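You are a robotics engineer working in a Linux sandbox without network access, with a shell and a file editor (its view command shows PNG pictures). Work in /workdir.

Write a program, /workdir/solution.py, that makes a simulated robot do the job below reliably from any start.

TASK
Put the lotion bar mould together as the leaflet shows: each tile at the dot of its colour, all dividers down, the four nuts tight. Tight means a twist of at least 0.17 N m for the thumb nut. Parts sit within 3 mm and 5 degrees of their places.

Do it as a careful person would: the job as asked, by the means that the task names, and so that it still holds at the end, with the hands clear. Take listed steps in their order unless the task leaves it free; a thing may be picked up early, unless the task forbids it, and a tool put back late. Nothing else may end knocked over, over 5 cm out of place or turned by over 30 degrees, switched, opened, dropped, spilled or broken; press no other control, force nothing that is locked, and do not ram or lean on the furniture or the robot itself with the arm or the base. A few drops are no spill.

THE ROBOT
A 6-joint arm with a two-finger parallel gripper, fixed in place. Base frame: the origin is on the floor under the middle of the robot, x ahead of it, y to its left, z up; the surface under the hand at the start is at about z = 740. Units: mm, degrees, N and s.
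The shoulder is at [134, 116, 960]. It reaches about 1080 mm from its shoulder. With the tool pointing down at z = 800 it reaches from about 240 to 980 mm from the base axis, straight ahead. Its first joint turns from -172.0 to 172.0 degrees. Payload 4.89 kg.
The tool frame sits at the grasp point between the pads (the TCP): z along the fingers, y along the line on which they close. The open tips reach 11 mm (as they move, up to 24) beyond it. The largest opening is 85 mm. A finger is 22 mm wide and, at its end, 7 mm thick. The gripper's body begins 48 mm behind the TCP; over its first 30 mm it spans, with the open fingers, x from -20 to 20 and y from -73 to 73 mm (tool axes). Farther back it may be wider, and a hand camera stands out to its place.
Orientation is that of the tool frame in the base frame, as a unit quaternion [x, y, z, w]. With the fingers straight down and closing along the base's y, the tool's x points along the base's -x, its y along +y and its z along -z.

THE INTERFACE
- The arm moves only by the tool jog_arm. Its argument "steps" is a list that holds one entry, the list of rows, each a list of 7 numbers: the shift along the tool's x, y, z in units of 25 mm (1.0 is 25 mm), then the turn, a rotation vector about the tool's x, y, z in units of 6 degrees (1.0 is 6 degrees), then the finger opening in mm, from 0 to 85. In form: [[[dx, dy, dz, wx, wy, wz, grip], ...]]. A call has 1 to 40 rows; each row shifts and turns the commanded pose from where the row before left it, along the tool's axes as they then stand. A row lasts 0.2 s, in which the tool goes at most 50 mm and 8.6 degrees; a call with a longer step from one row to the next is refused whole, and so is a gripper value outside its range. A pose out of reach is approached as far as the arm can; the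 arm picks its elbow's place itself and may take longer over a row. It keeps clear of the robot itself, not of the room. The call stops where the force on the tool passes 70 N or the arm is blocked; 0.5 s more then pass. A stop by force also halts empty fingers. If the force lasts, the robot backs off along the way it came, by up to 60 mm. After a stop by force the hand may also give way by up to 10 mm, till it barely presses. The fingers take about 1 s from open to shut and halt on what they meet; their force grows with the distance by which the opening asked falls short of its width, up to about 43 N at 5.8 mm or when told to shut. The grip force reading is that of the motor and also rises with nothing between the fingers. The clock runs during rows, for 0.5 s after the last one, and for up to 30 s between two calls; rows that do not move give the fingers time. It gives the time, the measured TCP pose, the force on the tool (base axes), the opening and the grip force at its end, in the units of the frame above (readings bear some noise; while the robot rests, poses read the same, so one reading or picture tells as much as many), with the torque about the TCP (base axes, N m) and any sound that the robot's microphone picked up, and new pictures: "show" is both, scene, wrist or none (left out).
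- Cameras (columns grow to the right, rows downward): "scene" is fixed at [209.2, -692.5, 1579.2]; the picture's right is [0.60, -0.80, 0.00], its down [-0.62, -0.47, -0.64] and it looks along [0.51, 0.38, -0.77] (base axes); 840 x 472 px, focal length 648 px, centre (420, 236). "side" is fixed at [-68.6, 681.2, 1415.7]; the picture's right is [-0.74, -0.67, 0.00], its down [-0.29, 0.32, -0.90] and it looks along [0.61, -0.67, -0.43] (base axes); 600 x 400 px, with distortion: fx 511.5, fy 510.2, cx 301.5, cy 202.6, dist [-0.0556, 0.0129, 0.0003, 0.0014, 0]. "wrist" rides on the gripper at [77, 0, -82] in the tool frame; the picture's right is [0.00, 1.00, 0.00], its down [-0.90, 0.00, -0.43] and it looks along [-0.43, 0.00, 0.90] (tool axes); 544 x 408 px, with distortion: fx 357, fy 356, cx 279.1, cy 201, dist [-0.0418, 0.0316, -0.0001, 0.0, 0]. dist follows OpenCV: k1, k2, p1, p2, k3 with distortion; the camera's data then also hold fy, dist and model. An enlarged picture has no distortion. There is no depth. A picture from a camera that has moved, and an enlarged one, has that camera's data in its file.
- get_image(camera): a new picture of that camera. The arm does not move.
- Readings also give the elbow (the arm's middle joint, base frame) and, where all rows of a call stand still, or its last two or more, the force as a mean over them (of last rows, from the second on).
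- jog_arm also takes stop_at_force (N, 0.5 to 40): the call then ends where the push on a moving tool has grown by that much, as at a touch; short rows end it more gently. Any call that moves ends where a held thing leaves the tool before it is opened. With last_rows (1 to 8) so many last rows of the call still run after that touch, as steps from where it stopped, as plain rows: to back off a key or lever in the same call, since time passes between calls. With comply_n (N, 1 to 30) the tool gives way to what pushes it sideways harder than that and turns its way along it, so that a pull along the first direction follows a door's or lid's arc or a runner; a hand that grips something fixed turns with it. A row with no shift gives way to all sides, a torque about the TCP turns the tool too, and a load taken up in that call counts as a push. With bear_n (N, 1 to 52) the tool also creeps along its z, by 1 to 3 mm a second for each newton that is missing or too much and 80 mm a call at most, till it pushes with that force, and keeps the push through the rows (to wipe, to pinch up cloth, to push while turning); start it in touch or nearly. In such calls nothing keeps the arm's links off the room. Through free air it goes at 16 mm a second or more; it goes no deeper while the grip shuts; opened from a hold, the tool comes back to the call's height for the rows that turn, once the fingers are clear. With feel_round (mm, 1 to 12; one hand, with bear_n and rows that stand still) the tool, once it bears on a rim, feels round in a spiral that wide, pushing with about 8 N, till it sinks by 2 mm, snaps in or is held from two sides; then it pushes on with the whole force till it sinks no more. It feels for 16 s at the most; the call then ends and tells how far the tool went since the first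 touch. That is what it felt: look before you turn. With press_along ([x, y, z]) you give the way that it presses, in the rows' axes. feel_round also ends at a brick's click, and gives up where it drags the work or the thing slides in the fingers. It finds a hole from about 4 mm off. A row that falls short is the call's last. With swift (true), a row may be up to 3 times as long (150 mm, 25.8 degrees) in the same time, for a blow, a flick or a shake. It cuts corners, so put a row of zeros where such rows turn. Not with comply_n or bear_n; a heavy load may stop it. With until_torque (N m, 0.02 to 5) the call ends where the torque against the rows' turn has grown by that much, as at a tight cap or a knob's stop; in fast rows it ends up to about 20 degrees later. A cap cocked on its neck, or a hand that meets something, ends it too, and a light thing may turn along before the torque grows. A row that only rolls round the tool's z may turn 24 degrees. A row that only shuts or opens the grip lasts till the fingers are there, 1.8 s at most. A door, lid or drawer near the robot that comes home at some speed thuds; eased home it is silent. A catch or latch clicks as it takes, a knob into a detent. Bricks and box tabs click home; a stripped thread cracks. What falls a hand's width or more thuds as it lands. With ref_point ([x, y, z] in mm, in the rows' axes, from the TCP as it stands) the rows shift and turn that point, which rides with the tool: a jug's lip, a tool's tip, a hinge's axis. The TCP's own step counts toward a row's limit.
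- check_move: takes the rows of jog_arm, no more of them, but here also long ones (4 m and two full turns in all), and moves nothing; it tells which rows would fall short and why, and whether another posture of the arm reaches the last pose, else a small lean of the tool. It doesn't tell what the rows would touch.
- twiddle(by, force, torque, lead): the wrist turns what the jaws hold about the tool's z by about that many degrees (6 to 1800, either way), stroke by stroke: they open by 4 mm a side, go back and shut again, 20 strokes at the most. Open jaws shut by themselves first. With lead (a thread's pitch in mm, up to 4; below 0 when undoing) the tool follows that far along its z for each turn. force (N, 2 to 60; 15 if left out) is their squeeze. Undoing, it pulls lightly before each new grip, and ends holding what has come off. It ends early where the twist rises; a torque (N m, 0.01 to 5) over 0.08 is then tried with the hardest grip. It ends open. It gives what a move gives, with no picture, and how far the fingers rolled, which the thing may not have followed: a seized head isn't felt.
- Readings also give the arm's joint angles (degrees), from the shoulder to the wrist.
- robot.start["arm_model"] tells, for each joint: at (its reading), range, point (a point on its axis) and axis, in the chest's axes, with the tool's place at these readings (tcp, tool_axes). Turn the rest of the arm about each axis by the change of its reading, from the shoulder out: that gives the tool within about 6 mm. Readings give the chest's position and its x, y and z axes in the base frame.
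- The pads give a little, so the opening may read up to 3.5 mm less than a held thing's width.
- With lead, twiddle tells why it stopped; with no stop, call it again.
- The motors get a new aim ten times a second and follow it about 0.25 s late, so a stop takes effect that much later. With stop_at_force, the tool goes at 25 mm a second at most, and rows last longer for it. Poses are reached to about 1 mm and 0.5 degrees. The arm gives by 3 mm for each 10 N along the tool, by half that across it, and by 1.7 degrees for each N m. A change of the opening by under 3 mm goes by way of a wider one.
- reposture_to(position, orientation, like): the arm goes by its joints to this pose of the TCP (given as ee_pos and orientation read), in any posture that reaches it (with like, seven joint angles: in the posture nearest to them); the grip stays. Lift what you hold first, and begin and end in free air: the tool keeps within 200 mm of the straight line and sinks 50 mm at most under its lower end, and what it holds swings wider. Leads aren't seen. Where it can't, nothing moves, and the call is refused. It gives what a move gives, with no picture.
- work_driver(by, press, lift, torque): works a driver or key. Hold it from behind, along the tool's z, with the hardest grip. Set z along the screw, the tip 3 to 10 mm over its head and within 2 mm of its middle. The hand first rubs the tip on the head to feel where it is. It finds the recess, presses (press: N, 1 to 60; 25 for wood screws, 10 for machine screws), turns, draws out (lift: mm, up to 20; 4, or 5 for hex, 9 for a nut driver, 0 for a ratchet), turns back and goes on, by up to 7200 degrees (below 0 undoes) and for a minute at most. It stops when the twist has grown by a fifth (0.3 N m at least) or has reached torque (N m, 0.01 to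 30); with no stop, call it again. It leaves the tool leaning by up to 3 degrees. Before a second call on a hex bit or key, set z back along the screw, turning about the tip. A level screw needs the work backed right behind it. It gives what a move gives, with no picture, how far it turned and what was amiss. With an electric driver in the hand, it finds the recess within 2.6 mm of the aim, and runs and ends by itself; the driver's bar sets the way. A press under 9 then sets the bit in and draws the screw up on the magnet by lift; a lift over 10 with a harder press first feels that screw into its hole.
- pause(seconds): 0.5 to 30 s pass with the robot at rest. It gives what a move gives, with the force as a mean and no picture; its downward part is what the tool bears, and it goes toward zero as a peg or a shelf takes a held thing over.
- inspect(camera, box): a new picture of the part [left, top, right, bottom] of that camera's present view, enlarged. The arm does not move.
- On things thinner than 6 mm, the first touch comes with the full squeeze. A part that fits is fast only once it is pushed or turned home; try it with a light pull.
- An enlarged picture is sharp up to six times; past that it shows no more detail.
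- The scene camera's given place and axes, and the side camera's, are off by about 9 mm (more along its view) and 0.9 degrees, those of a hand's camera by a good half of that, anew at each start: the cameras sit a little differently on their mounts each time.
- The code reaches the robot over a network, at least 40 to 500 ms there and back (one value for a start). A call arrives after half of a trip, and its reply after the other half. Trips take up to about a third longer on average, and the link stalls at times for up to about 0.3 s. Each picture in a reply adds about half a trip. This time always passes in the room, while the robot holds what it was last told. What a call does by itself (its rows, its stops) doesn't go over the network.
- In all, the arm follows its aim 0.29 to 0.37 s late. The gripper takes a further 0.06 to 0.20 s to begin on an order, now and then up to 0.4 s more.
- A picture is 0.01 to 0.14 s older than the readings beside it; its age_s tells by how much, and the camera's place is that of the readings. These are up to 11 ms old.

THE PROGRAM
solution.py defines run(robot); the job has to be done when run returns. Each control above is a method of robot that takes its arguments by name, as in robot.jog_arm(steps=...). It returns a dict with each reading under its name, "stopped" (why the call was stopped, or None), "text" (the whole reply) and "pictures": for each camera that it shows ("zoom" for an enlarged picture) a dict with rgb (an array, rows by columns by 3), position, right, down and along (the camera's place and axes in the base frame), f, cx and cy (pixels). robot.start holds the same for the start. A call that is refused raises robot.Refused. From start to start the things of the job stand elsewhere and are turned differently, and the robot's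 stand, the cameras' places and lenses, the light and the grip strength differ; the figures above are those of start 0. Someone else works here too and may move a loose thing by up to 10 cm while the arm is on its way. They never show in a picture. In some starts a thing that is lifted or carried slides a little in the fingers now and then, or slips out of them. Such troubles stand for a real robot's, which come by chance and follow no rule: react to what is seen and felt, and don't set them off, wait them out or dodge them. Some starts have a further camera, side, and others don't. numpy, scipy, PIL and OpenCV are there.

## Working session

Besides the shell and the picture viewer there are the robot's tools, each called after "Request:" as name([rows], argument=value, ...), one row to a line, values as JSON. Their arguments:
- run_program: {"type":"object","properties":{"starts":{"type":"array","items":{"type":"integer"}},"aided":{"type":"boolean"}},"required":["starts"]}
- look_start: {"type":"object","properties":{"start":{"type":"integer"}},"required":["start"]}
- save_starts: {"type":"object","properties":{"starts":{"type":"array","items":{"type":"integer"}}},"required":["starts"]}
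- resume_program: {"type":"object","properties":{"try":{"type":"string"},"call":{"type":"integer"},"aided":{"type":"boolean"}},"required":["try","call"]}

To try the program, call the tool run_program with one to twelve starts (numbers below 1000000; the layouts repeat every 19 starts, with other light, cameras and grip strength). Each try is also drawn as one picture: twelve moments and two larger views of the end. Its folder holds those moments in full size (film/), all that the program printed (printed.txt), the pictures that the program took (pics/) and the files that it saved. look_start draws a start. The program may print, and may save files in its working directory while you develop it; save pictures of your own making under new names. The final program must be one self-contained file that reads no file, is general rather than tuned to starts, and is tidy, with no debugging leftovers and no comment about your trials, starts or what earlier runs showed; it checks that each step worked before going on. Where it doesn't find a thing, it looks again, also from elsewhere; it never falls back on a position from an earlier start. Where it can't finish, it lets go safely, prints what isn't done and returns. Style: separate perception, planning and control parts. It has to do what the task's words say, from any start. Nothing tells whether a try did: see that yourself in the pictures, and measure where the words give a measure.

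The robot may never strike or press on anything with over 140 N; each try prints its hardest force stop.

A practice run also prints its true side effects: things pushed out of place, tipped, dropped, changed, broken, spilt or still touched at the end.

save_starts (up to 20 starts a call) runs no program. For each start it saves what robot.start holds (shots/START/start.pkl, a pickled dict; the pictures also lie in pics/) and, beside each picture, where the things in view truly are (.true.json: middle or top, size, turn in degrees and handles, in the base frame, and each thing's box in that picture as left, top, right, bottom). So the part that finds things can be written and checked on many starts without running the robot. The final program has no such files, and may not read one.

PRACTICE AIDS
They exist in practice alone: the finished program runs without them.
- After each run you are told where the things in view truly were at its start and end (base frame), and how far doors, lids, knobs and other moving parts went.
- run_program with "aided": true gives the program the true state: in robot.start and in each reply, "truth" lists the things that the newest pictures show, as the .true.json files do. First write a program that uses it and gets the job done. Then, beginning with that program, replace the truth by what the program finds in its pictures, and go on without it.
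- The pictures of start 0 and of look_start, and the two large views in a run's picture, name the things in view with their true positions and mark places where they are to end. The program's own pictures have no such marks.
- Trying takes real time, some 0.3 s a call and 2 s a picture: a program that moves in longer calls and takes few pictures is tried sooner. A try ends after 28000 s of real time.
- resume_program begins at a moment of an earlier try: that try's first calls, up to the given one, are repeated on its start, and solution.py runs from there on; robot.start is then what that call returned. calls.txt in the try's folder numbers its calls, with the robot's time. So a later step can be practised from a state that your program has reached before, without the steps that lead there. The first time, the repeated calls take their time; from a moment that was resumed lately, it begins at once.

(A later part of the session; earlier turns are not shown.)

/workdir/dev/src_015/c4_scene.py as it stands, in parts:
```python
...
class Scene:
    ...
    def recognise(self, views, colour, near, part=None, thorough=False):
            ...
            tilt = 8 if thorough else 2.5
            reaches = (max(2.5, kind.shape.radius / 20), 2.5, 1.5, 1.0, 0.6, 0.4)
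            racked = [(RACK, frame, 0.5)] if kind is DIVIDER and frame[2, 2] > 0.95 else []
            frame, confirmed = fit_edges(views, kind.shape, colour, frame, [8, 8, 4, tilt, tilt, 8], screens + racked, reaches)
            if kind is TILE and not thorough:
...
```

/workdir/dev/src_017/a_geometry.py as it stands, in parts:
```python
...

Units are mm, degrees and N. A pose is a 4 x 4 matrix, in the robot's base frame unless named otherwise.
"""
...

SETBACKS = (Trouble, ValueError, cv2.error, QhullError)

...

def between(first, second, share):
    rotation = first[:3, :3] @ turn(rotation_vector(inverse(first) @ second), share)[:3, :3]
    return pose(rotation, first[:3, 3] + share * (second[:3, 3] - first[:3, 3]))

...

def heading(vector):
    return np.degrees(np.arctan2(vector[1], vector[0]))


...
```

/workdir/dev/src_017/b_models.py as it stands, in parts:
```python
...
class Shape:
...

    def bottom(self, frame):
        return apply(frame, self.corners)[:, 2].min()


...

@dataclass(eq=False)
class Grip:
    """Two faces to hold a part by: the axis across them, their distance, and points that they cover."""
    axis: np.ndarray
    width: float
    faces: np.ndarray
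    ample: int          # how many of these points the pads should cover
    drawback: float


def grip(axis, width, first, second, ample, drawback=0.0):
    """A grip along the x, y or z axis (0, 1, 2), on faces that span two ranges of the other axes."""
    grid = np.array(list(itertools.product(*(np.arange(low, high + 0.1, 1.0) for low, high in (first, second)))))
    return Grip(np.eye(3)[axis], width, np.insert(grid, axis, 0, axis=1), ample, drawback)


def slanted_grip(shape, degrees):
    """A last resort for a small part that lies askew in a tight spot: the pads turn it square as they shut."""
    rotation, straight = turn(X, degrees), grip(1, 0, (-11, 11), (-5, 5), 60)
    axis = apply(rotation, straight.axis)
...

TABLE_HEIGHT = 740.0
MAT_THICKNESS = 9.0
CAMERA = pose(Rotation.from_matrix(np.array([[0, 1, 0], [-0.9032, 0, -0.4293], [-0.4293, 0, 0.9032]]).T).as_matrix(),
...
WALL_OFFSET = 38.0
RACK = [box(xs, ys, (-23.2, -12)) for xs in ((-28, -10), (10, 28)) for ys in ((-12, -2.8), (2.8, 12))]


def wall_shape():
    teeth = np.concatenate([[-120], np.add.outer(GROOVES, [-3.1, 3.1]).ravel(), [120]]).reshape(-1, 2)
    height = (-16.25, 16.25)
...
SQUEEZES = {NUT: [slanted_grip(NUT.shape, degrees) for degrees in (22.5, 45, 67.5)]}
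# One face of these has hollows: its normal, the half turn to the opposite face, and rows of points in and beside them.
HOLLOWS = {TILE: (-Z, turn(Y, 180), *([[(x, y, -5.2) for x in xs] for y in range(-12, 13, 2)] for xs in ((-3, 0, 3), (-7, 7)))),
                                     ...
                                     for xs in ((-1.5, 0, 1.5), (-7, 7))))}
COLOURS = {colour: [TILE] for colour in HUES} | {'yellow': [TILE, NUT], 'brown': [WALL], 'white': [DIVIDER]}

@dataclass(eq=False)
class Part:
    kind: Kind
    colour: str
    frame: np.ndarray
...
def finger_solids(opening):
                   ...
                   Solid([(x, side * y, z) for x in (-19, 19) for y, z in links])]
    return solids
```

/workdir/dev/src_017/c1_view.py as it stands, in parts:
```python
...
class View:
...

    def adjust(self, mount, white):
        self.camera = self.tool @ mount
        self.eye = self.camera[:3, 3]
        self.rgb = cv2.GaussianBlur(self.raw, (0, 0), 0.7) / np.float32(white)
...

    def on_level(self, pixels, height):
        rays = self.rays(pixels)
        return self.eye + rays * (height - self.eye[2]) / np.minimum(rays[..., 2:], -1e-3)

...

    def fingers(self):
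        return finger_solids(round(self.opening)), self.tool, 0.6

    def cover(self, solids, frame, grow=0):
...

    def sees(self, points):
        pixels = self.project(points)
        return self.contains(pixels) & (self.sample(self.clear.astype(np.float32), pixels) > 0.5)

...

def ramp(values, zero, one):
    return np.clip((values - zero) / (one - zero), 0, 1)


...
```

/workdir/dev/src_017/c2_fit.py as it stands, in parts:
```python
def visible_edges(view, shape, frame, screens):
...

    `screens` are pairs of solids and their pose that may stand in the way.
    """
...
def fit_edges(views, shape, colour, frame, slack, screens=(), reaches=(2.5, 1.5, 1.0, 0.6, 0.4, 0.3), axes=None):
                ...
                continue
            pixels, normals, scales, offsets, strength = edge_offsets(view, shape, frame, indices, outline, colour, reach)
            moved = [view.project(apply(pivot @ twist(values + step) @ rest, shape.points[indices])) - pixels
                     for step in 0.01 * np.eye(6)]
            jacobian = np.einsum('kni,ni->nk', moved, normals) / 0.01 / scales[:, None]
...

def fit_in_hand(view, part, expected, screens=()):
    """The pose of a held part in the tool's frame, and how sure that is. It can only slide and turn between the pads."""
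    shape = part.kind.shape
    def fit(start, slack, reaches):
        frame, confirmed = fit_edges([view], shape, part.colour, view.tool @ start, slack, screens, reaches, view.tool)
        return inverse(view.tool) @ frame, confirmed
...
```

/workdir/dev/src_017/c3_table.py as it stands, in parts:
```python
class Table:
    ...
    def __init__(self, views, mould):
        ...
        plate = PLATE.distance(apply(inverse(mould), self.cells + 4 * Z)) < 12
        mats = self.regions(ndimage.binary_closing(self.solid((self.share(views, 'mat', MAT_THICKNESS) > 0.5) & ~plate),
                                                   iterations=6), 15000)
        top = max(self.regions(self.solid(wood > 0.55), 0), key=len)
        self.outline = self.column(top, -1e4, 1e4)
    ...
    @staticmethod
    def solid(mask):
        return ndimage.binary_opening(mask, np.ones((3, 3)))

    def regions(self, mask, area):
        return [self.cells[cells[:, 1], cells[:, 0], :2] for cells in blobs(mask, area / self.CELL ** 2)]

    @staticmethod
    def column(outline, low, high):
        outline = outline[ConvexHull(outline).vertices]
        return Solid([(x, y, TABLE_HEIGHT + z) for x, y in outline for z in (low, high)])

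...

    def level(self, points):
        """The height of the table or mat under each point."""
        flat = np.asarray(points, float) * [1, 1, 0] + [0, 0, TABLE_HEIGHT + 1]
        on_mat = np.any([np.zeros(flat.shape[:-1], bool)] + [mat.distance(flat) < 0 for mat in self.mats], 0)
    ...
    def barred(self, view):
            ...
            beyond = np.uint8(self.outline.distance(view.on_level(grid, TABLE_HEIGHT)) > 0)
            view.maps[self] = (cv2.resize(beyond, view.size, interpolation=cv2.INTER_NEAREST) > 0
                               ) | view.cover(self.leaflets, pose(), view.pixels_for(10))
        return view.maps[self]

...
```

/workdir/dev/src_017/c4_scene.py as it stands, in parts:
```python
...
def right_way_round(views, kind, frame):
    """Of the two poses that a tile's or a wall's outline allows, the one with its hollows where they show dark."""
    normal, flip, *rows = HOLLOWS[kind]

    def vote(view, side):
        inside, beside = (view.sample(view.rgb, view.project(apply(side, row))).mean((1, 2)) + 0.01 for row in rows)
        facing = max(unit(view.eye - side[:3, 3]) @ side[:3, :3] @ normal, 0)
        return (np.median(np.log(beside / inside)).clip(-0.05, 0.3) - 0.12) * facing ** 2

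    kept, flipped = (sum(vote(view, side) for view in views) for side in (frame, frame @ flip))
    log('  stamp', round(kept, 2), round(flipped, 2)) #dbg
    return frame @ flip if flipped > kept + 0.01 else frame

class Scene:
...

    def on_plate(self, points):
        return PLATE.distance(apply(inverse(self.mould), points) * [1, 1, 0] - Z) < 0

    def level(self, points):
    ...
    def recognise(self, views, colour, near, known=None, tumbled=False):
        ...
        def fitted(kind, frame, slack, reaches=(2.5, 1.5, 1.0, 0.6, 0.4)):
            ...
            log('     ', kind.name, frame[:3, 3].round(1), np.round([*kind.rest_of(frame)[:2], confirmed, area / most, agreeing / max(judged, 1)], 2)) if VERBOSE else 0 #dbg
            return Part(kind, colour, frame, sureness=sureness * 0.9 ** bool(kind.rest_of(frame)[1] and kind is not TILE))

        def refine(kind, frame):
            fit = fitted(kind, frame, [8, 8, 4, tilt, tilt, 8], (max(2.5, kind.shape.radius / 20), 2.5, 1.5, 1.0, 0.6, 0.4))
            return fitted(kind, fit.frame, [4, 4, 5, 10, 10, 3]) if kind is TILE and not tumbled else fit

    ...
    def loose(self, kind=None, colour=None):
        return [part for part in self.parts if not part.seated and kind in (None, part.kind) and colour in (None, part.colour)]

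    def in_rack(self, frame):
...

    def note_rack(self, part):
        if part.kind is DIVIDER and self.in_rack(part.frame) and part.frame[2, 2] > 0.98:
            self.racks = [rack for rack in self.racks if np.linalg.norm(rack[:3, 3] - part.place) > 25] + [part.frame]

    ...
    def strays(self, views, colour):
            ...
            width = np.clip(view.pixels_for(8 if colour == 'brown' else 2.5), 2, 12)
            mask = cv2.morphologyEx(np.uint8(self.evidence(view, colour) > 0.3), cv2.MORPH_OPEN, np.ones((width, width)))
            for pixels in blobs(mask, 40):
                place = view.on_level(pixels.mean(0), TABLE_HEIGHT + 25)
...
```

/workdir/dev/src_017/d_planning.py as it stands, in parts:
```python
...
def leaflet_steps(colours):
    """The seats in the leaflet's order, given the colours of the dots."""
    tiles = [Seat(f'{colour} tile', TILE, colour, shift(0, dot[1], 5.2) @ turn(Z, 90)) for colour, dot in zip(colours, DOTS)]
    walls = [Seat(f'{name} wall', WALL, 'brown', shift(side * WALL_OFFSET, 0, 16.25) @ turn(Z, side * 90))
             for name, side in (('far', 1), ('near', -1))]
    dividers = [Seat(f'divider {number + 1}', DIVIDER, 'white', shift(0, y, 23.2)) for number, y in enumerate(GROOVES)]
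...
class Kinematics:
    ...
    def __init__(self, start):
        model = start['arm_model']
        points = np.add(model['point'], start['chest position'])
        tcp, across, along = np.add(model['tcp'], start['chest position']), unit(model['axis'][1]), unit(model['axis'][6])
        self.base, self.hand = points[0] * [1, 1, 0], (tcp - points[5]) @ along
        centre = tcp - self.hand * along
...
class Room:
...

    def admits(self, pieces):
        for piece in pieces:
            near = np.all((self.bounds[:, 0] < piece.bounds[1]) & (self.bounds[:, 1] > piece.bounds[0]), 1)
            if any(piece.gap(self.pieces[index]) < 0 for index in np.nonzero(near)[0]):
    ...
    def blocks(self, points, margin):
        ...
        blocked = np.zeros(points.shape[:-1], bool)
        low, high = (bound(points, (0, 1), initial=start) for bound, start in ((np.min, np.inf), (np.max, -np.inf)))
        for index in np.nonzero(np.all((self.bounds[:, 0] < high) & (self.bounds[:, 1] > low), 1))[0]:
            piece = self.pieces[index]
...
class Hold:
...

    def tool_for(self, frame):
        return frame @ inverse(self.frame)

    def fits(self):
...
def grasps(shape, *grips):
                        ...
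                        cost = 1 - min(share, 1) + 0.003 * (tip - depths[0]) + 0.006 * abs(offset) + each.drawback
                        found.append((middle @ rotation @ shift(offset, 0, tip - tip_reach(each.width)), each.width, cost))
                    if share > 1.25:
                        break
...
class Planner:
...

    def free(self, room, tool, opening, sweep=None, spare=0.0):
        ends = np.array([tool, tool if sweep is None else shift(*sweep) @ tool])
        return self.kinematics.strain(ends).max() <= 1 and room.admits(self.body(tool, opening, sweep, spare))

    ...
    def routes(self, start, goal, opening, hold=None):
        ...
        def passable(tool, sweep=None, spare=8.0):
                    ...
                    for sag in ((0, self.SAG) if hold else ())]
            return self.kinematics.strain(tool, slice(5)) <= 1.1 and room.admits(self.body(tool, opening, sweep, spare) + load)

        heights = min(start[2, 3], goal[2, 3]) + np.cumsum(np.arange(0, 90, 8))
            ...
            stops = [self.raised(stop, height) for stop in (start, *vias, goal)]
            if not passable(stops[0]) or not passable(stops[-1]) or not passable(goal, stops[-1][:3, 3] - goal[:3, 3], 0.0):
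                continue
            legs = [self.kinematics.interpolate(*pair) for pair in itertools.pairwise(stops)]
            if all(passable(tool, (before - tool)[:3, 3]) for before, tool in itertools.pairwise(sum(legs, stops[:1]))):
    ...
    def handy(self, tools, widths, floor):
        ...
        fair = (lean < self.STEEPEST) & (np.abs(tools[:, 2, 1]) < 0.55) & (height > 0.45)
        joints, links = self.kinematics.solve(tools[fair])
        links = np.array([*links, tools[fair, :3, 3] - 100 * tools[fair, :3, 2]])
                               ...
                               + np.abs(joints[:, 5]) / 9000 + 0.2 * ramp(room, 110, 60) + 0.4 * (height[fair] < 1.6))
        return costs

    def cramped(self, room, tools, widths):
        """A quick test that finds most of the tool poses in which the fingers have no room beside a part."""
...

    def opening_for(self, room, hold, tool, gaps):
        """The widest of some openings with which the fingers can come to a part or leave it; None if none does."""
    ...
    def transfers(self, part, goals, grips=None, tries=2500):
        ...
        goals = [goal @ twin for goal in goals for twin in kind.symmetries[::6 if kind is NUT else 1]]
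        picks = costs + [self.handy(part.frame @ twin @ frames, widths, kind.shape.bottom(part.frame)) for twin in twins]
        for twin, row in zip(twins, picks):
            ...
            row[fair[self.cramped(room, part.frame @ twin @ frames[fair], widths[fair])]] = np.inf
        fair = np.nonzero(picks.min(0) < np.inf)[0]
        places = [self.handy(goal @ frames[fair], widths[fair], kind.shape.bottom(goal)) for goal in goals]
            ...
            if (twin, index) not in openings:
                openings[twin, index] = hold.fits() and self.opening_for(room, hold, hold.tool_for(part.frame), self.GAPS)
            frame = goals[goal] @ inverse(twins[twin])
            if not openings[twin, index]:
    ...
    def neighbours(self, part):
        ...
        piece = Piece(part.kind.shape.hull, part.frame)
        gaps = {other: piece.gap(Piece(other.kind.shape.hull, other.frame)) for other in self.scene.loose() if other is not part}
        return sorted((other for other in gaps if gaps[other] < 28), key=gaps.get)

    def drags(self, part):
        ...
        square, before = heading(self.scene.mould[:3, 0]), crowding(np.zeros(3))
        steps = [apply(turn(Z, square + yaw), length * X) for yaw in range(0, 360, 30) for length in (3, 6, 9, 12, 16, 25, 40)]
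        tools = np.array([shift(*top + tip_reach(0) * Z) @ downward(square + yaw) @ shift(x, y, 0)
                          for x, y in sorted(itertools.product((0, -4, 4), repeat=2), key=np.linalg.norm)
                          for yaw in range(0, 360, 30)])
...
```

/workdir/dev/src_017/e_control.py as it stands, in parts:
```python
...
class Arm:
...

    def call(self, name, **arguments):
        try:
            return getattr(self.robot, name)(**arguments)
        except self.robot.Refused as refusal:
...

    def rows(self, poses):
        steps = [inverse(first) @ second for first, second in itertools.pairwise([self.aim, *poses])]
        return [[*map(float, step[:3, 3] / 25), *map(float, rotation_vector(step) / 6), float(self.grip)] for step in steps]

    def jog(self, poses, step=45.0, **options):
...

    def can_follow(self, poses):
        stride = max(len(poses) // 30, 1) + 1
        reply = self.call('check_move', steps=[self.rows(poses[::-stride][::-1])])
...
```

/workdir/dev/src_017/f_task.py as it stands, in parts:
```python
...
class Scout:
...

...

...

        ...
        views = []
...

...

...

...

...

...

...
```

```bash
cd /workdir/dev; cat > /tmp/e.py <<'E'
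from ed import sub
sub('a_geometry.py',[
('''Units are mm, degrees and N. A pose''','''The file has five parts: geometry, models, perception, planning and control. The job at its end ties them together.
Units are mm, degrees and N. A pose'''),
("SETBACKS = (Trouble, ValueError, cv2.error, QhullError)","# Besides Trouble, the errors that a fit raises when a picture shows too little.\nSETBACKS = (Trouble, ValueError, IndexError, cv2.error, QhullError)"),
('''def between(first, second, share):
''','''def between(first, second, share):
    """The pose that lies some share of the way from one to another."""
'''),
('''def heading(vector):
''','''def heading(vector):
    """The direction of a vector as seen from above."""
'''),
])
sub('b_models.py',[
('''    def bottom(self, frame):
''','''    def bottom(self, frame):
        """The height of the lowest corner in some pose."""
'''),
("TABLE_HEIGHT = 740.0\n","# The table, and the hand in the tool's frame.\nTABLE_HEIGHT = 740.0\n"),
("RACK = [box(","# A divider's rack, in the frame of the divider that stands in it.\nRACK = [box("),
('''def wall_shape():
''','''@dataclass
class Hollows:
    """The face of a part that has hollows: its normal, and rows of points in the hollows and beside them."""
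    normal: np.ndarray
    flip: np.ndarray    # the half turn that swaps this face with the opposite one
    inside: list
    beside: list


def socket_rows(*xs):
    return [[(x, y, -5.2) for x in xs] for y in range(-12, 13, 2)]


def groove_rows(*xs):
    return [[(groove + x, 10, z) for x in xs for z in range(-10, 11, 4)] for groove in GROOVES]


def wall_shape():
'''),
(("# One face of these has hollows","COLOURS = "),'''HOLLOWS = {TILE: Hollows(-Z, turn(Y, 180), socket_rows(-3, 0, 3), socket_rows(-7, 7)),
           WALL: Hollows(Y, turn(Z, 180), groove_rows(-1.5, 0, 1.5), groove_rows(-7, 7))}
'''),
('''class Part:
''','''class Part:
    """A part as it was last seen, and how well the pictures agreed with that."""
'''),
('''    return solids


''','''    return solids
'''),
])
sub('c1_view.py',[
('''    def adjust(self, mount, white):
''','''    def adjust(self, mount, white):
        """Take over a calibration of the camera's mount and of its colour cast."""
'''),
('''    def on_level(self, pixels, height):
''','''    def on_level(self, pixels, height):
        """The points at some height that show at given pixels."""
'''),
('''    def fingers(self):
''','''    def fingers(self):
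        """The fingers as a screen: their solids, their pose and a margin."""
'''),
('''    def sees(self, points):
''','''    def sees(self, points):
        """Whether each point lies in the picture and not behind the fingers."""
'''),
('''def ramp(values, zero, one):
''','''def ramp(values, zero, one):
    """0 at one value, 1 at another, and linear in between."""
'''),
])
sub('c2_fit.py',[
('''    `screens` are pairs of solids and their pose that may stand in the way.''','''    `screens` may stand in the way; each is some solids, their pose and a margin.'''),
('''            pixels, normals, scales, offsets, strength = edge_offsets(view, shape, frame, indices, outline, colour, reach)
''','''            pixels, normals, scales, offsets, strength = edge_offsets(
                view, shape, frame, indices, outline, colour, reach)
'''),
('''    """The pose of a held part in the tool's frame, and how sure that is. It can only slide and turn between the pads."""''',
 '''    """A held part's pose in the tool's frame, and how sure that is. It can only slide and turn between the pads."""'''),
("def fit_in_hand(view, part, expected, screens=()):","def fit_in_hand(view, part, expected):"),
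("view.tool @ start, slack, screens, reaches, view.tool)","view.tool @ start, slack, (), reaches, view.tool)"),
])
sub('c3_table.py',[
('''    def solid(mask):
''','''    def solid(mask):
        """A mask of cells without its specks and threads."""
'''),
('''    def regions(self, mask, area):
''','''    def regions(self, mask, area):
        """The places of the cells in each connected region of at least some area."""
'''),
('''    def column(outline, low, high):
''','''    def column(outline, low, high):
        """The solid over an outline, between two heights above the table."""
'''),
('''        mats = self.regions(ndimage.binary_closing(self.solid((self.share(views, 'mat', MAT_THICKNESS) > 0.5) & ~plate),
                                                   iterations=6), 15000)
''','''        matted = self.solid((self.share(views, 'mat', MAT_THICKNESS) > 0.5) & ~plate)
        mats = self.regions(ndimage.binary_closing(matted, iterations=6), 15000)
'''),
('''            view.maps[self] = (cv2.resize(beyond, view.size, interpolation=cv2.INTER_NEAREST) > 0
                               ) | view.cover(self.leaflets, pose(), view.pixels_for(10))
''','''            beyond = cv2.resize(beyond, view.size, interpolation=cv2.INTER_NEAREST) > 0
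            view.maps[self] = beyond | view.cover(self.leaflets, pose(), view.pixels_for(10))
'''),
])
sub('c4_scene.py',[
("    normal, flip, *rows = HOLLOWS[kind]\n","    hollows = HOLLOWS[kind]\n"),
('''        inside, beside = (view.sample(view.rgb, view.project(apply(side, row))).mean((1, 2)) + 0.01 for row in rows)
        facing = max(unit(view.eye - side[:3, 3]) @ side[:3, :3] @ normal, 0)
''','''        inside, beside = (view.sample(view.rgb, view.project(apply(side, rows))).mean((1, 2)) + 0.01
                          for rows in (hollows.inside, hollows.beside))
        facing = max(unit(view.eye - side[:3, 3]) @ side[:3, :3] @ hollows.normal, 0)
'''),
("for side in (frame, frame @ flip))","for side in (frame, frame @ hollows.flip))"),
("return frame @ flip if flipped","return frame @ hollows.flip if flipped"),
('''    def on_plate(self, points):
''','''    def on_plate(self, points):
        """Whether each point lies over the mould's plate."""
'''),
('''    def level(self, points):
''','''    def level(self, points):
        """The height of the plate, mat or table under each point."""
'''),
('''            return Part(kind, colour, frame, sureness=sureness * 0.9 ** bool(kind.rest_of(frame)[1] and kind is not TILE))
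''','''            toppled = kind.rest_of(frame)[1] and kind is not TILE
            return Part(kind, colour, frame, sureness=0.9 * sureness if toppled else sureness)
'''),
('''            fit = fitted(kind, frame, [8, 8, 4, tilt, tilt, 8], (max(2.5, kind.shape.radius / 20), 2.5, 1.5, 1.0, 0.6, 0.4))
''','''            reaches = (max(2.5, kind.shape.radius / 20), 2.5, 1.5, 1.0, 0.6, 0.4)
            fit = fitted(kind, frame, [8, 8, 4, tilt, tilt, 8], reaches)
'''),
('''        return [part for part in self.parts if not part.seated and kind in (None, part.kind) and colour in (None, part.colour)]
''','''        """The parts that are not in their seats; only those of one kind or colour if that is given."""
        return [part for part in self.parts
                if not part.seated and kind in (None, part.kind) and colour in (None, part.colour)]
'''),
('''            mask = cv2.morphologyEx(np.uint8(self.evidence(view, colour) > 0.3), cv2.MORPH_OPEN, np.ones((width, width)))
''','''            mask = cv2.morphologyEx(np.uint8(self.evidence(view, colour) > 0.3), cv2.MORPH_OPEN, np.ones((width,) * 2))
'''),
('''    def note_rack(self, part):
''','''    def note_rack(self, part):
        """Remember a divider's rack, which stays in the way when the divider has gone."""
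'''),
])
sub('d_planning.py',[
('''    tiles = [Seat(f'{colour} tile', TILE, colour, shift(0, dot[1], 5.2) @ turn(Z, 90)) for colour, dot in zip(colours, DOTS)]
''','''    tiles = [Seat(f'{colour} tile', TILE, colour, shift(0, dot[1], 5.2) @ turn(Z, 90))
             for colour, dot in zip(colours, DOTS)]
'''),
('''        points = np.add(model['point'], start['chest position'])
        tcp, across, along = np.add(model['tcp'], start['chest position']), unit(model['axis'][1]), unit(model['axis'][6])
''','''        points, tcp = (np.add(model[name], start['chest position']) for name in ('point', 'tcp'))
        across, along = unit(model['axis'][1]), unit(model['axis'][6])
'''),
('''    def admits(self, pieces):
''','''    def admits(self, pieces):
        """Whether all these pieces keep clear of the obstacles."""
'''),
('''        low, high = (bound(points, (0, 1), initial=start) for bound, start in ((np.min, np.inf), (np.max, -np.inf)))
''','''        low, high = points.min((0, 1), initial=np.inf), points.max((0, 1), initial=-np.inf)
'''),
('''    def tool_for(self, frame):
''','''    def tool_for(self, frame):
        """The tool pose that brings the part to a given pose."""
'''),
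('''                        found.append((middle @ rotation @ shift(offset, 0, tip - tip_reach(each.width)), each.width, cost))
''','''                        tool = middle @ rotation @ shift(offset, 0, tip - tip_reach(each.width))
                        found.append((tool, each.width, cost))
'''),
('''    def free(self, room, tool, opening, sweep=None, spare=0.0):
''','''    def free(self, room, tool, opening, sweep=None, spare=0.0):
        """Whether the arm can take a pose, and go on along a straight sweep, with some room to spare."""
'''),
('''            return self.kinematics.strain(tool, slice(5)) <= 1.1 and room.admits(self.body(tool, opening, sweep, spare) + load)
''','''            return (self.kinematics.strain(tool, slice(5)) <= 1.1
                    and room.admits(self.body(tool, opening, sweep, spare) + load))
'''),
('''            if not passable(stops[0]) or not passable(stops[-1]) or not passable(goal, stops[-1][:3, 3] - goal[:3, 3], 0.0):
                continue
''','''            descent = stops[-1][:3, 3] - goal[:3, 3]
            if not (passable(stops[0]) and passable(stops[-1]) and passable(goal, descent, 0.0)):
                continue
'''),
(("        joints, links = self.kinematics.solve(tools[fair])","        return costs"),
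'''        tools, table = tools[fair], self.scene.table
        joints, links = self.kinematics.solve(tools)
        links = np.array([*links, tools[:, :3, 3] - 100 * tools[:, :3, 2]])
        room = np.min([solid.distance(links).min(0) for solid in table.leaflets + table.fences], 0)
        strain = np.maximum(self.kinematics.strain(tools), self.kinematics.strain(shift(0, 0, self.LIFT) @ tools))
        drawbacks = (0.1 * strain ** 2 + lean[fair] / 200 + np.abs(joints[:, 5]) / 9000
                     + 0.2 * ramp(room, 110, 60) + 0.4 * (height[fair] < 1.6))
        costs[fair] = np.where((strain > 1) | (room < 60), np.inf, drawbacks)
'''),
(("        picks = costs + [self.handy(","        fair = np.nonzero(picks.min(0) < np.inf)[0]"),
'''        picks = np.array([costs + self.pick_costs(room, part, part.frame @ twin @ frames, widths) for twin in twins])
'''),
(('''    def cramped(self, room, tools, widths):''','''    def opening_for(self'''),
'''    def pick_costs(self, room, part, tools, widths):
        """Like `handy`, with a quick test that rules out most of the poses in which the fingers have no room."""
        costs = self.handy(tools, widths, part.kind.shape.bottom(part.frame))
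        fair = np.nonzero(costs < np.inf)[0]
        openings = np.minimum(widths[fair] + 2 * self.GAPS[-1], 85)[:, None]
        x, side, y, z = np.array([(x, side, y, z) for x in (-11, 0, 11) for side in (-1, 1)
                                  for y, z in ((0, 0), (7, 0), (13.5, 6), (13.5, 22), (13.5, 38))]).T
        points = np.stack(np.broadcast_arrays(x, side * (openings / 2 + y), tip_reach(openings) - z), -1)
        points = points @ tools[fair, :3, :3].swapaxes(1, 2) + tools[fair, None, :3, 3]
        costs[fair[room.blocks(points, 0.9)]] = np.inf
        return costs

'''),
('''                openings[twin, index] = hold.fits() and self.opening_for(room, hold, hold.tool_for(part.frame), self.GAPS)
''','''                tool = hold.tool_for(part.frame)
                openings[twin, index] = hold.fits() and self.opening_for(room, hold, tool, self.GAPS)
'''),
('''        gaps = {other: piece.gap(Piece(other.kind.shape.hull, other.frame)) for other in self.scene.loose() if other is not part}
''','''        gaps = {other: piece.gap(Piece(other.kind.shape.hull, other.frame))
                for other in self.scene.loose() if other is not part}
'''),
('''        steps = [apply(turn(Z, square + yaw), length * X) for yaw in range(0, 360, 30) for length in (3, 6, 9, 12, 16, 25, 40)]
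''','''        steps = [apply(turn(Z, square + yaw), length * X)
                 for yaw in range(0, 360, 30) for length in (3, 6, 9, 12, 16, 25, 40)]
'''),
])
sub('e_control.py',[
('''    def call(self, name, **arguments):
''','''    def call(self, name, **arguments):
        """Use one of the robot's controls; a refusal is a setback like any other."""
'''),
('''    def rows(self, poses):
''','''    def rows(self, poses):
        """The rows of jog_arm that lead from the present aim through some poses."""
'''),
('''        return [[*map(float, step[:3, 3] / 25), *map(float, rotation_vector(step) / 6), float(self.grip)] for step in steps]
''','''        return [np.hstack([step[:3, 3] / 25, rotation_vector(step) / 6, self.grip]).tolist() for step in steps]
'''),
('''    def can_follow(self, poses):
''','''    def can_follow(self, poses):
        """Whether the robot itself says that it reaches some poses."""
'''),
])
sub('f_task.py',[
(("    SURVEY = [","    def __init__(self, arm, planner):"),
'''    # Views of the table: x and y from the mould, the tool's yaw and its pitch.
    SURVEY = [(210, -370, -20, -15), (-90, -370, 0, 15), (-90, 0, 0, 15),
              (210, 0, 0, -5), (-90, 380, 0, 15), (280, 380, 10, -5)]
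    # Views of the dots: distance, yaw, pitch and zoom.
    CALIBRATION = [(330, 0, 10, 2.5), (240, 0, 30, 1.8), (300, 75, 15, 1.8), (240, 0, -25, 1.8),
                   (175, 0, 5, 1.2), (300, -75, 15, 1.8), (250, -40, -15, 1.8)]

'''),
('''    def snap(self, zoom=1.0):
''','''    def snap(self, zoom=1.0):
        """A view from where the hand is."""
'''),
('''    def survey_views(self, mould, aside=0.0):
''','''    def survey_views(self, mould, aside=0.0):
        """Views that cover the table round the mould."""
'''),
('''            tools = [looking_at(mould[:3, 3] + (x, y, 0), 480, yaw + aside, pitch - less, 0.0) for less in range(0, 30, 3)]
''','''            place = mould[:3, 3] + (x, y, 0)
            tools = [looking_at(place, 480, yaw + aside, pitch - less, 0.0) for less in range(0, 30, 3)]
'''),
('''    def refind_mould(self):
''','''    def refind_mould(self):
        """Find the mould after it has been moved, and measure it from close by."""
'''),
('''    def trust(self, part):
''','''    def trust(self, part):
        """Forget the doubts about a part, once it has been taken."""
'''),
('''        puzzles = sorted((puzzle for puzzle in scene.puzzles if puzzle[1] == seat.colour), key=lambda puzzle: -puzzle[0])
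        for place in [scene.mould[:3, 3]] + [place for _, _, place in puzzles[:3]]:
''','''        puzzles = sorted(scene.puzzles, key=lambda puzzle: -puzzle[0])
        for place in [scene.mould[:3, 3]] + [place for _, colour, place in puzzles if colour == seat.colour][:3]:
'''),
('''    PROBES = [(0, 0, 0),''','''    # Where a wall is tried over its studs: x, y and yaw from where they were seen.
    PROBES = [(0, 0, 0),'''),
('''    def assemble(self):
''','''    def assemble(self):
        """Go through the leaflet. The dividers are looked over once more with the nuts."""
'''),
('''    def fill(self, seat):
''','''    def fill(self, seat):
        """Fit a part in a seat, and see that it sits there."""
'''),
('''            walls = [other.part.frame for other in self.seats if other.kind is WALL]
            far, near = (min(apply(wall, [(x, 5, 0) for x in GROOVES]), key=lambda groove: np.linalg.norm(groove - frame[:3, 3]))
                         for wall in walls)
''','''            rows = [apply(wall.frame, [(x, 5, 0) for x in GROOVES]) for wall in self.walls]
            far, near = (row[np.linalg.norm(row - frame[:3, 3], axis=1).argmin()] for row in rows)
'''),
('''        return self.scout.scene

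''','''        return self.scout.scene

    @property
    def walls(self):
        return [seat.part for seat in self.seats if seat.kind is WALL]

'''),
('''        for wall in [other.part for other in self.seats if other.kind is WALL and seat.kind is DIVIDER]:
''','''        for wall in self.walls if seat.kind is DIVIDER else []:
'''),
('''    def put_aside(self, part):
''','''    def put_aside(self, part):
        """Take a loose part to a clear place on the table, if it is really there."""
'''),
('''    def pick(self, transfer):
''','''    def pick(self, transfer):
        """Go to a part, see that it is still there, grip it and lift it."""
'''),
('''        """Get a wall onto both studs. A push on only one would tilt and jam it, so it is tried here and there, lightly."""''',
'''        """Get a wall onto both studs. A push on only one would tilt and jam it, so it is tried lightly."""'''),
('''    def set_down(self, goal):
''','''    def set_down(self, goal):
        """Carry the held part to a pose on the table, and let go when it touches."""
'''),
('''def run(robot):
''','''def run(robot):
    """Do the job, leave the hand clear, and tell what is not done."""
'''),
])
E
cat ed.py; PYTHONPATH=. python3 /tmp/e.py; ./build.sh final; awk 'length>120' ../solution.py; python3 -m pyflakes ../solution.py 2>&1 | head; python3 -m pycodestyle --max-line-length=120 ../solution.py 2>&1 | head; grep -n -E "log\(|keep\(|VERBOSE|dbg|truth" ../solution.py; awk 'NF==0{n++; if(n>2) print "blank run at", NR; next}{n=0}' ../solution.py; diff <(cat src_017/*.py | grep -v '#dbg$') ../solution.py | grep -c '^[<>]'
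```

```text
def sub(p,pairs):
    p='/workdir/dev/src/'+p; s=open(p).read()
    for a,b in pairs:
        if isinstance(a,tuple):
            i=s.index(a[0]); a=s[i:s.index(a[1],i)] if a[1] else s[i:]
        assert a in s,a
        s=s.replace(a,b,1)
    open(p,'w').write(s)
2141 ../solution.py
python3.13: No module named pyflakes
python3.13: No module named pycodestyle
839:        return (np.median(np.log(beside / inside)).clip(-0.05, 0.3) - 0.12) * facing ** 2
194
```

```bash
cd /workdir/dev; export OMP_NUM_THREADS=1; cp /tmp/o4.txt /tmp/o4_old.txt; (timeout 500 python3 t_dry.py 14 5 18 > /tmp/o4.txt 2>&1 & (python3 t_w.py 2>&1 | grep -E "prior|->|Error|Trace" | head -20; python3 t_det.py 3 | head -1; python3 - <<'E'
from t_plan import *
class R: start=st
a=Assembler(R); s=scene_of(3); a.scout.scene=a.planner.scene=s; a.seats=leaflet_steps(s.colours)
for seat in a.seats[:7]: seat.part=Part(seat.kind,seat.colour,s.mould@seat.frame,True)
for seat in a.seats[5:]: print(seat.name,(inverse(s.mould)@a.goal_of(seat))[:3,3].round(2),round(heading((inverse(s.mould)@a.goal_of(seat))[:3,0]),2))
r=a.arm.rows([shift(1,2,3)@a.arm.aim@turn(Z,3)]); print(r,[type(x) for x in r[0]][:2],type(r[0][6]))
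E
) > /tmp/o1.txt 2>&1; wait); diff <(sed -E 's/[0-9.]+s$//' /tmp/o4_old.txt) <(sed -E 's/[0-9.]+s$//' /tmp/o4.txt) && echo same plans; cat /tmp/o1.txt
```

```text
same plans
016_start3 p078 prior y [ 0.  0. -1.]
  -> y [-0. -0. -1.] 0.744733364536144
016_start3 p082 prior y [ 0. -0. -1.]
  -> y [ 0.  0. -1.] 0.7246195127840052
016_start3 p086 prior y [-0.86 -0.5  -0.  ]
  -> y [-0.87 -0.49 -0.  ] 0.835849183701623
016_start16 p071 prior y [-0.01 -0.    1.  ]
  -> y [-0.01 -0.    1.  ] 0.7776812257093972
016_start16 p075 prior y [ 0.86 -0.5   0.  ]
  -> y [ 0.88 -0.48  0.  ] 0.7536796573076499
016_start16 p086 prior y [-0.  0. -1.]
  -> y [-0.  0. -1.] 0.7349805341989291
016_start16 p090 prior y [-0.87  0.5   0.  ]
  -> y [-0.88  0.48 -0.  ] 0.7458720732906349
3 [5, 2, 6, 4] worst 1.6 acc min 0.69 rej 0 0 33s [] []
Exception ignored on flushing sys.stdout:
BrokenPipeError: [Errno 32] Broken pipe
far wall [38.    0.   16.25] 90.0
near wall [-38.     0.    16.25] -90.0
divider 1 [  0.  -92.5  23.2] -0.0
divider 2 [  0.  -55.5  23.2] 0.0
divider 3 [  0.  -18.5  23.2] 0.0
divider 4 [-0.  18.5 23.2] 0.0
divider 5 [-0.  55.5 23.2] 0.0
divider 6 [ 0.  92.5 23.2] 0.0
nut 1 [ -39.  -109.    51.6] 0.0
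nut 2 [  39.  -109.    51.6] 0.0
nut 3 [ 39.  109.   51.6] 0.0
nut 4 [-39.  109.   51.6] 0.0
[[-0.04, 0.08, -0.12, 0.0, 0.0, 0.5000000000000001, 85.0]] [<class 'float'>, <class 'float'>] <class 'float'>
```

```bash
cd /workdir; grep -n -E '^# |^class |^def |^    def ' solution.py | awk -F: '{printf "%s:%s\n",$1,$2}' | grep -E ':# |:class ' | head -70; sed -n 1,36p solution.py; python3 - <<'E'
import ast,re
src=open('/workdir/solution.py').read(); t=ast.parse(src)
names=[n.name for n in ast.walk(t) if isinstance(n,(ast.FunctionDef,ast.ClassDef))]+[x.id for n in ast.walk(t) if isinstance(n,ast.Assign) for x in n.targets if isinstance(x,ast.Name) and x.id.isupper()]
print('used once:',[n for n in names if len(re.findall(r'\b'+n+r'\b',src))<2 and not n.startswith('__')])
for f in ast.walk(t):
    if isinstance(f,ast.FunctionDef):
        used={n.id for n in ast.walk(f) if isinstance(n,ast.Name) and isinstance(n.ctx,ast.Load)}
        st={n.id for n in ast.walk(f) if isinstance(n,ast.Name) and isinstance(n.ctx,ast.Store)}|{a.arg for a in f.args.args}
        u=st-used-{'_','self'}
        if u: print(f.name,u)
E
```

```text
19:# ======================================================================================================
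20:# Geometry
21:# ======================================================================================================
26:class Trouble(Exception)
30:class NoWay(Trouble)
34:# Besides Trouble, the errors that a fit raises when a picture shows too little.
114:# ======================================================================================================
115:# Models
116:# ======================================================================================================
118:class Solid
156:class Shape
192:class Grip
215:class Kind
246:# The table, and the hand in the tool's frame.
256:# The mould's frame lies in the middle of the plate's top, with x across the plate, away from the dots.
269:# A divider's rack, in the frame of the divider that stands in it.
274:class Hollows
325:class Part
357:# ======================================================================================================
358:# Perception
359:# ======================================================================================================
361:class View
698:class Table
784:class Matcher
845:class Scene
1102:# ======================================================================================================
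1103:# Planning
1104:# ======================================================================================================
1107:class Seat
1127:class Kinematics
1181:class Piece
1202:class Room
1236:class Hold
1254:class Transfer
1284:class Planner
1522:# ======================================================================================================
1523:# Control
1524:# ======================================================================================================
1526:class Arm
1638:# ======================================================================================================
1639:# The job
1640:# ======================================================================================================
1642:class Scout
1811:class Assembler
"""Assemble the lotion bar mould in the leaflet's order: tiles, walls, dividers, nuts.

The file has five parts: geometry, models, perception, planning and control. The job at its end ties them together.
Units are mm, degrees and N. A pose is a 4 x 4 matrix, in the robot's base frame unless named otherwise.
"""
import contextlib
import functools
import itertools
import re
from dataclasses import dataclass

import cv2
import numpy as np
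from scipy import ndimage
from scipy.optimize import least_squares
from scipy.spatial import ConvexHull, QhullError
from scipy.spatial.transform import Rotation

# ======================================================================================================
# Geometry
# ======================================================================================================

X, Y, Z = np.eye(3)


class Trouble(Exception):
    """A step did not work out."""


class NoWay(Trouble):
    """No pose or path was found for a step; nothing has been touched."""


# Besides Trouble, the errors that a fit raises when a picture shows too little.
SETBACKS = (Trouble, ValueError, IndexError, cv2.error, QhullError)

used once: ['run']
persist {'attempt'}
```

```bash
cd /workdir/runs; grep -n twiddle 017_start62/calls.txt | cut -c1-400 | tail -4; sed -n 1,5p 017_start62/calls.txt | cut -c1-300; ls 017_start62/pics | tail -5; du -sh /workdir/runs; df -h /workdir | tail -1
```

```text
551:551 1617.4 s twiddle
578:578 1729.8 s twiddle
580:580 1794.7 s twiddle
582:582 1868.7 s twiddle
1 0.2 s check_move
2 3.8 s jog_arm
3 4.0 s inspect
4 4.5 s check_move
5 8.1 s jog_arm
645_zoom.png
648_zoom.json
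648_zoom.png
651_zoom.json
651_zoom.png
3.9G	/workdir/runs
/dev/vda        252G  5.4G   76G   7% /
```

```bash
cd /workdir/dev; cat > /tmp/e.py <<'E'
from ed import sub
sub('f_task.py',[
("for attempt in range(self.ATTEMPTS):\n            log('==', name, attempt) #dbg","for _ in range(self.ATTEMPTS):\n            log('==', name, _) #dbg"),
("""            if torque >= enough:
""","""            if torque >= enough:
                print(f'Tightened {seat.name} to {torque:.2f} N m.')
"""),
])
E
PYTHONPATH=. python3 /tmp/e.py; ./build.sh final; rm -rf src_018; cp -r src src_018; md5sum ../solution.py
```

```text
2142 ../solution.py
89af059f9d4794d97b0c33232b7ec047  ../solution.py
```

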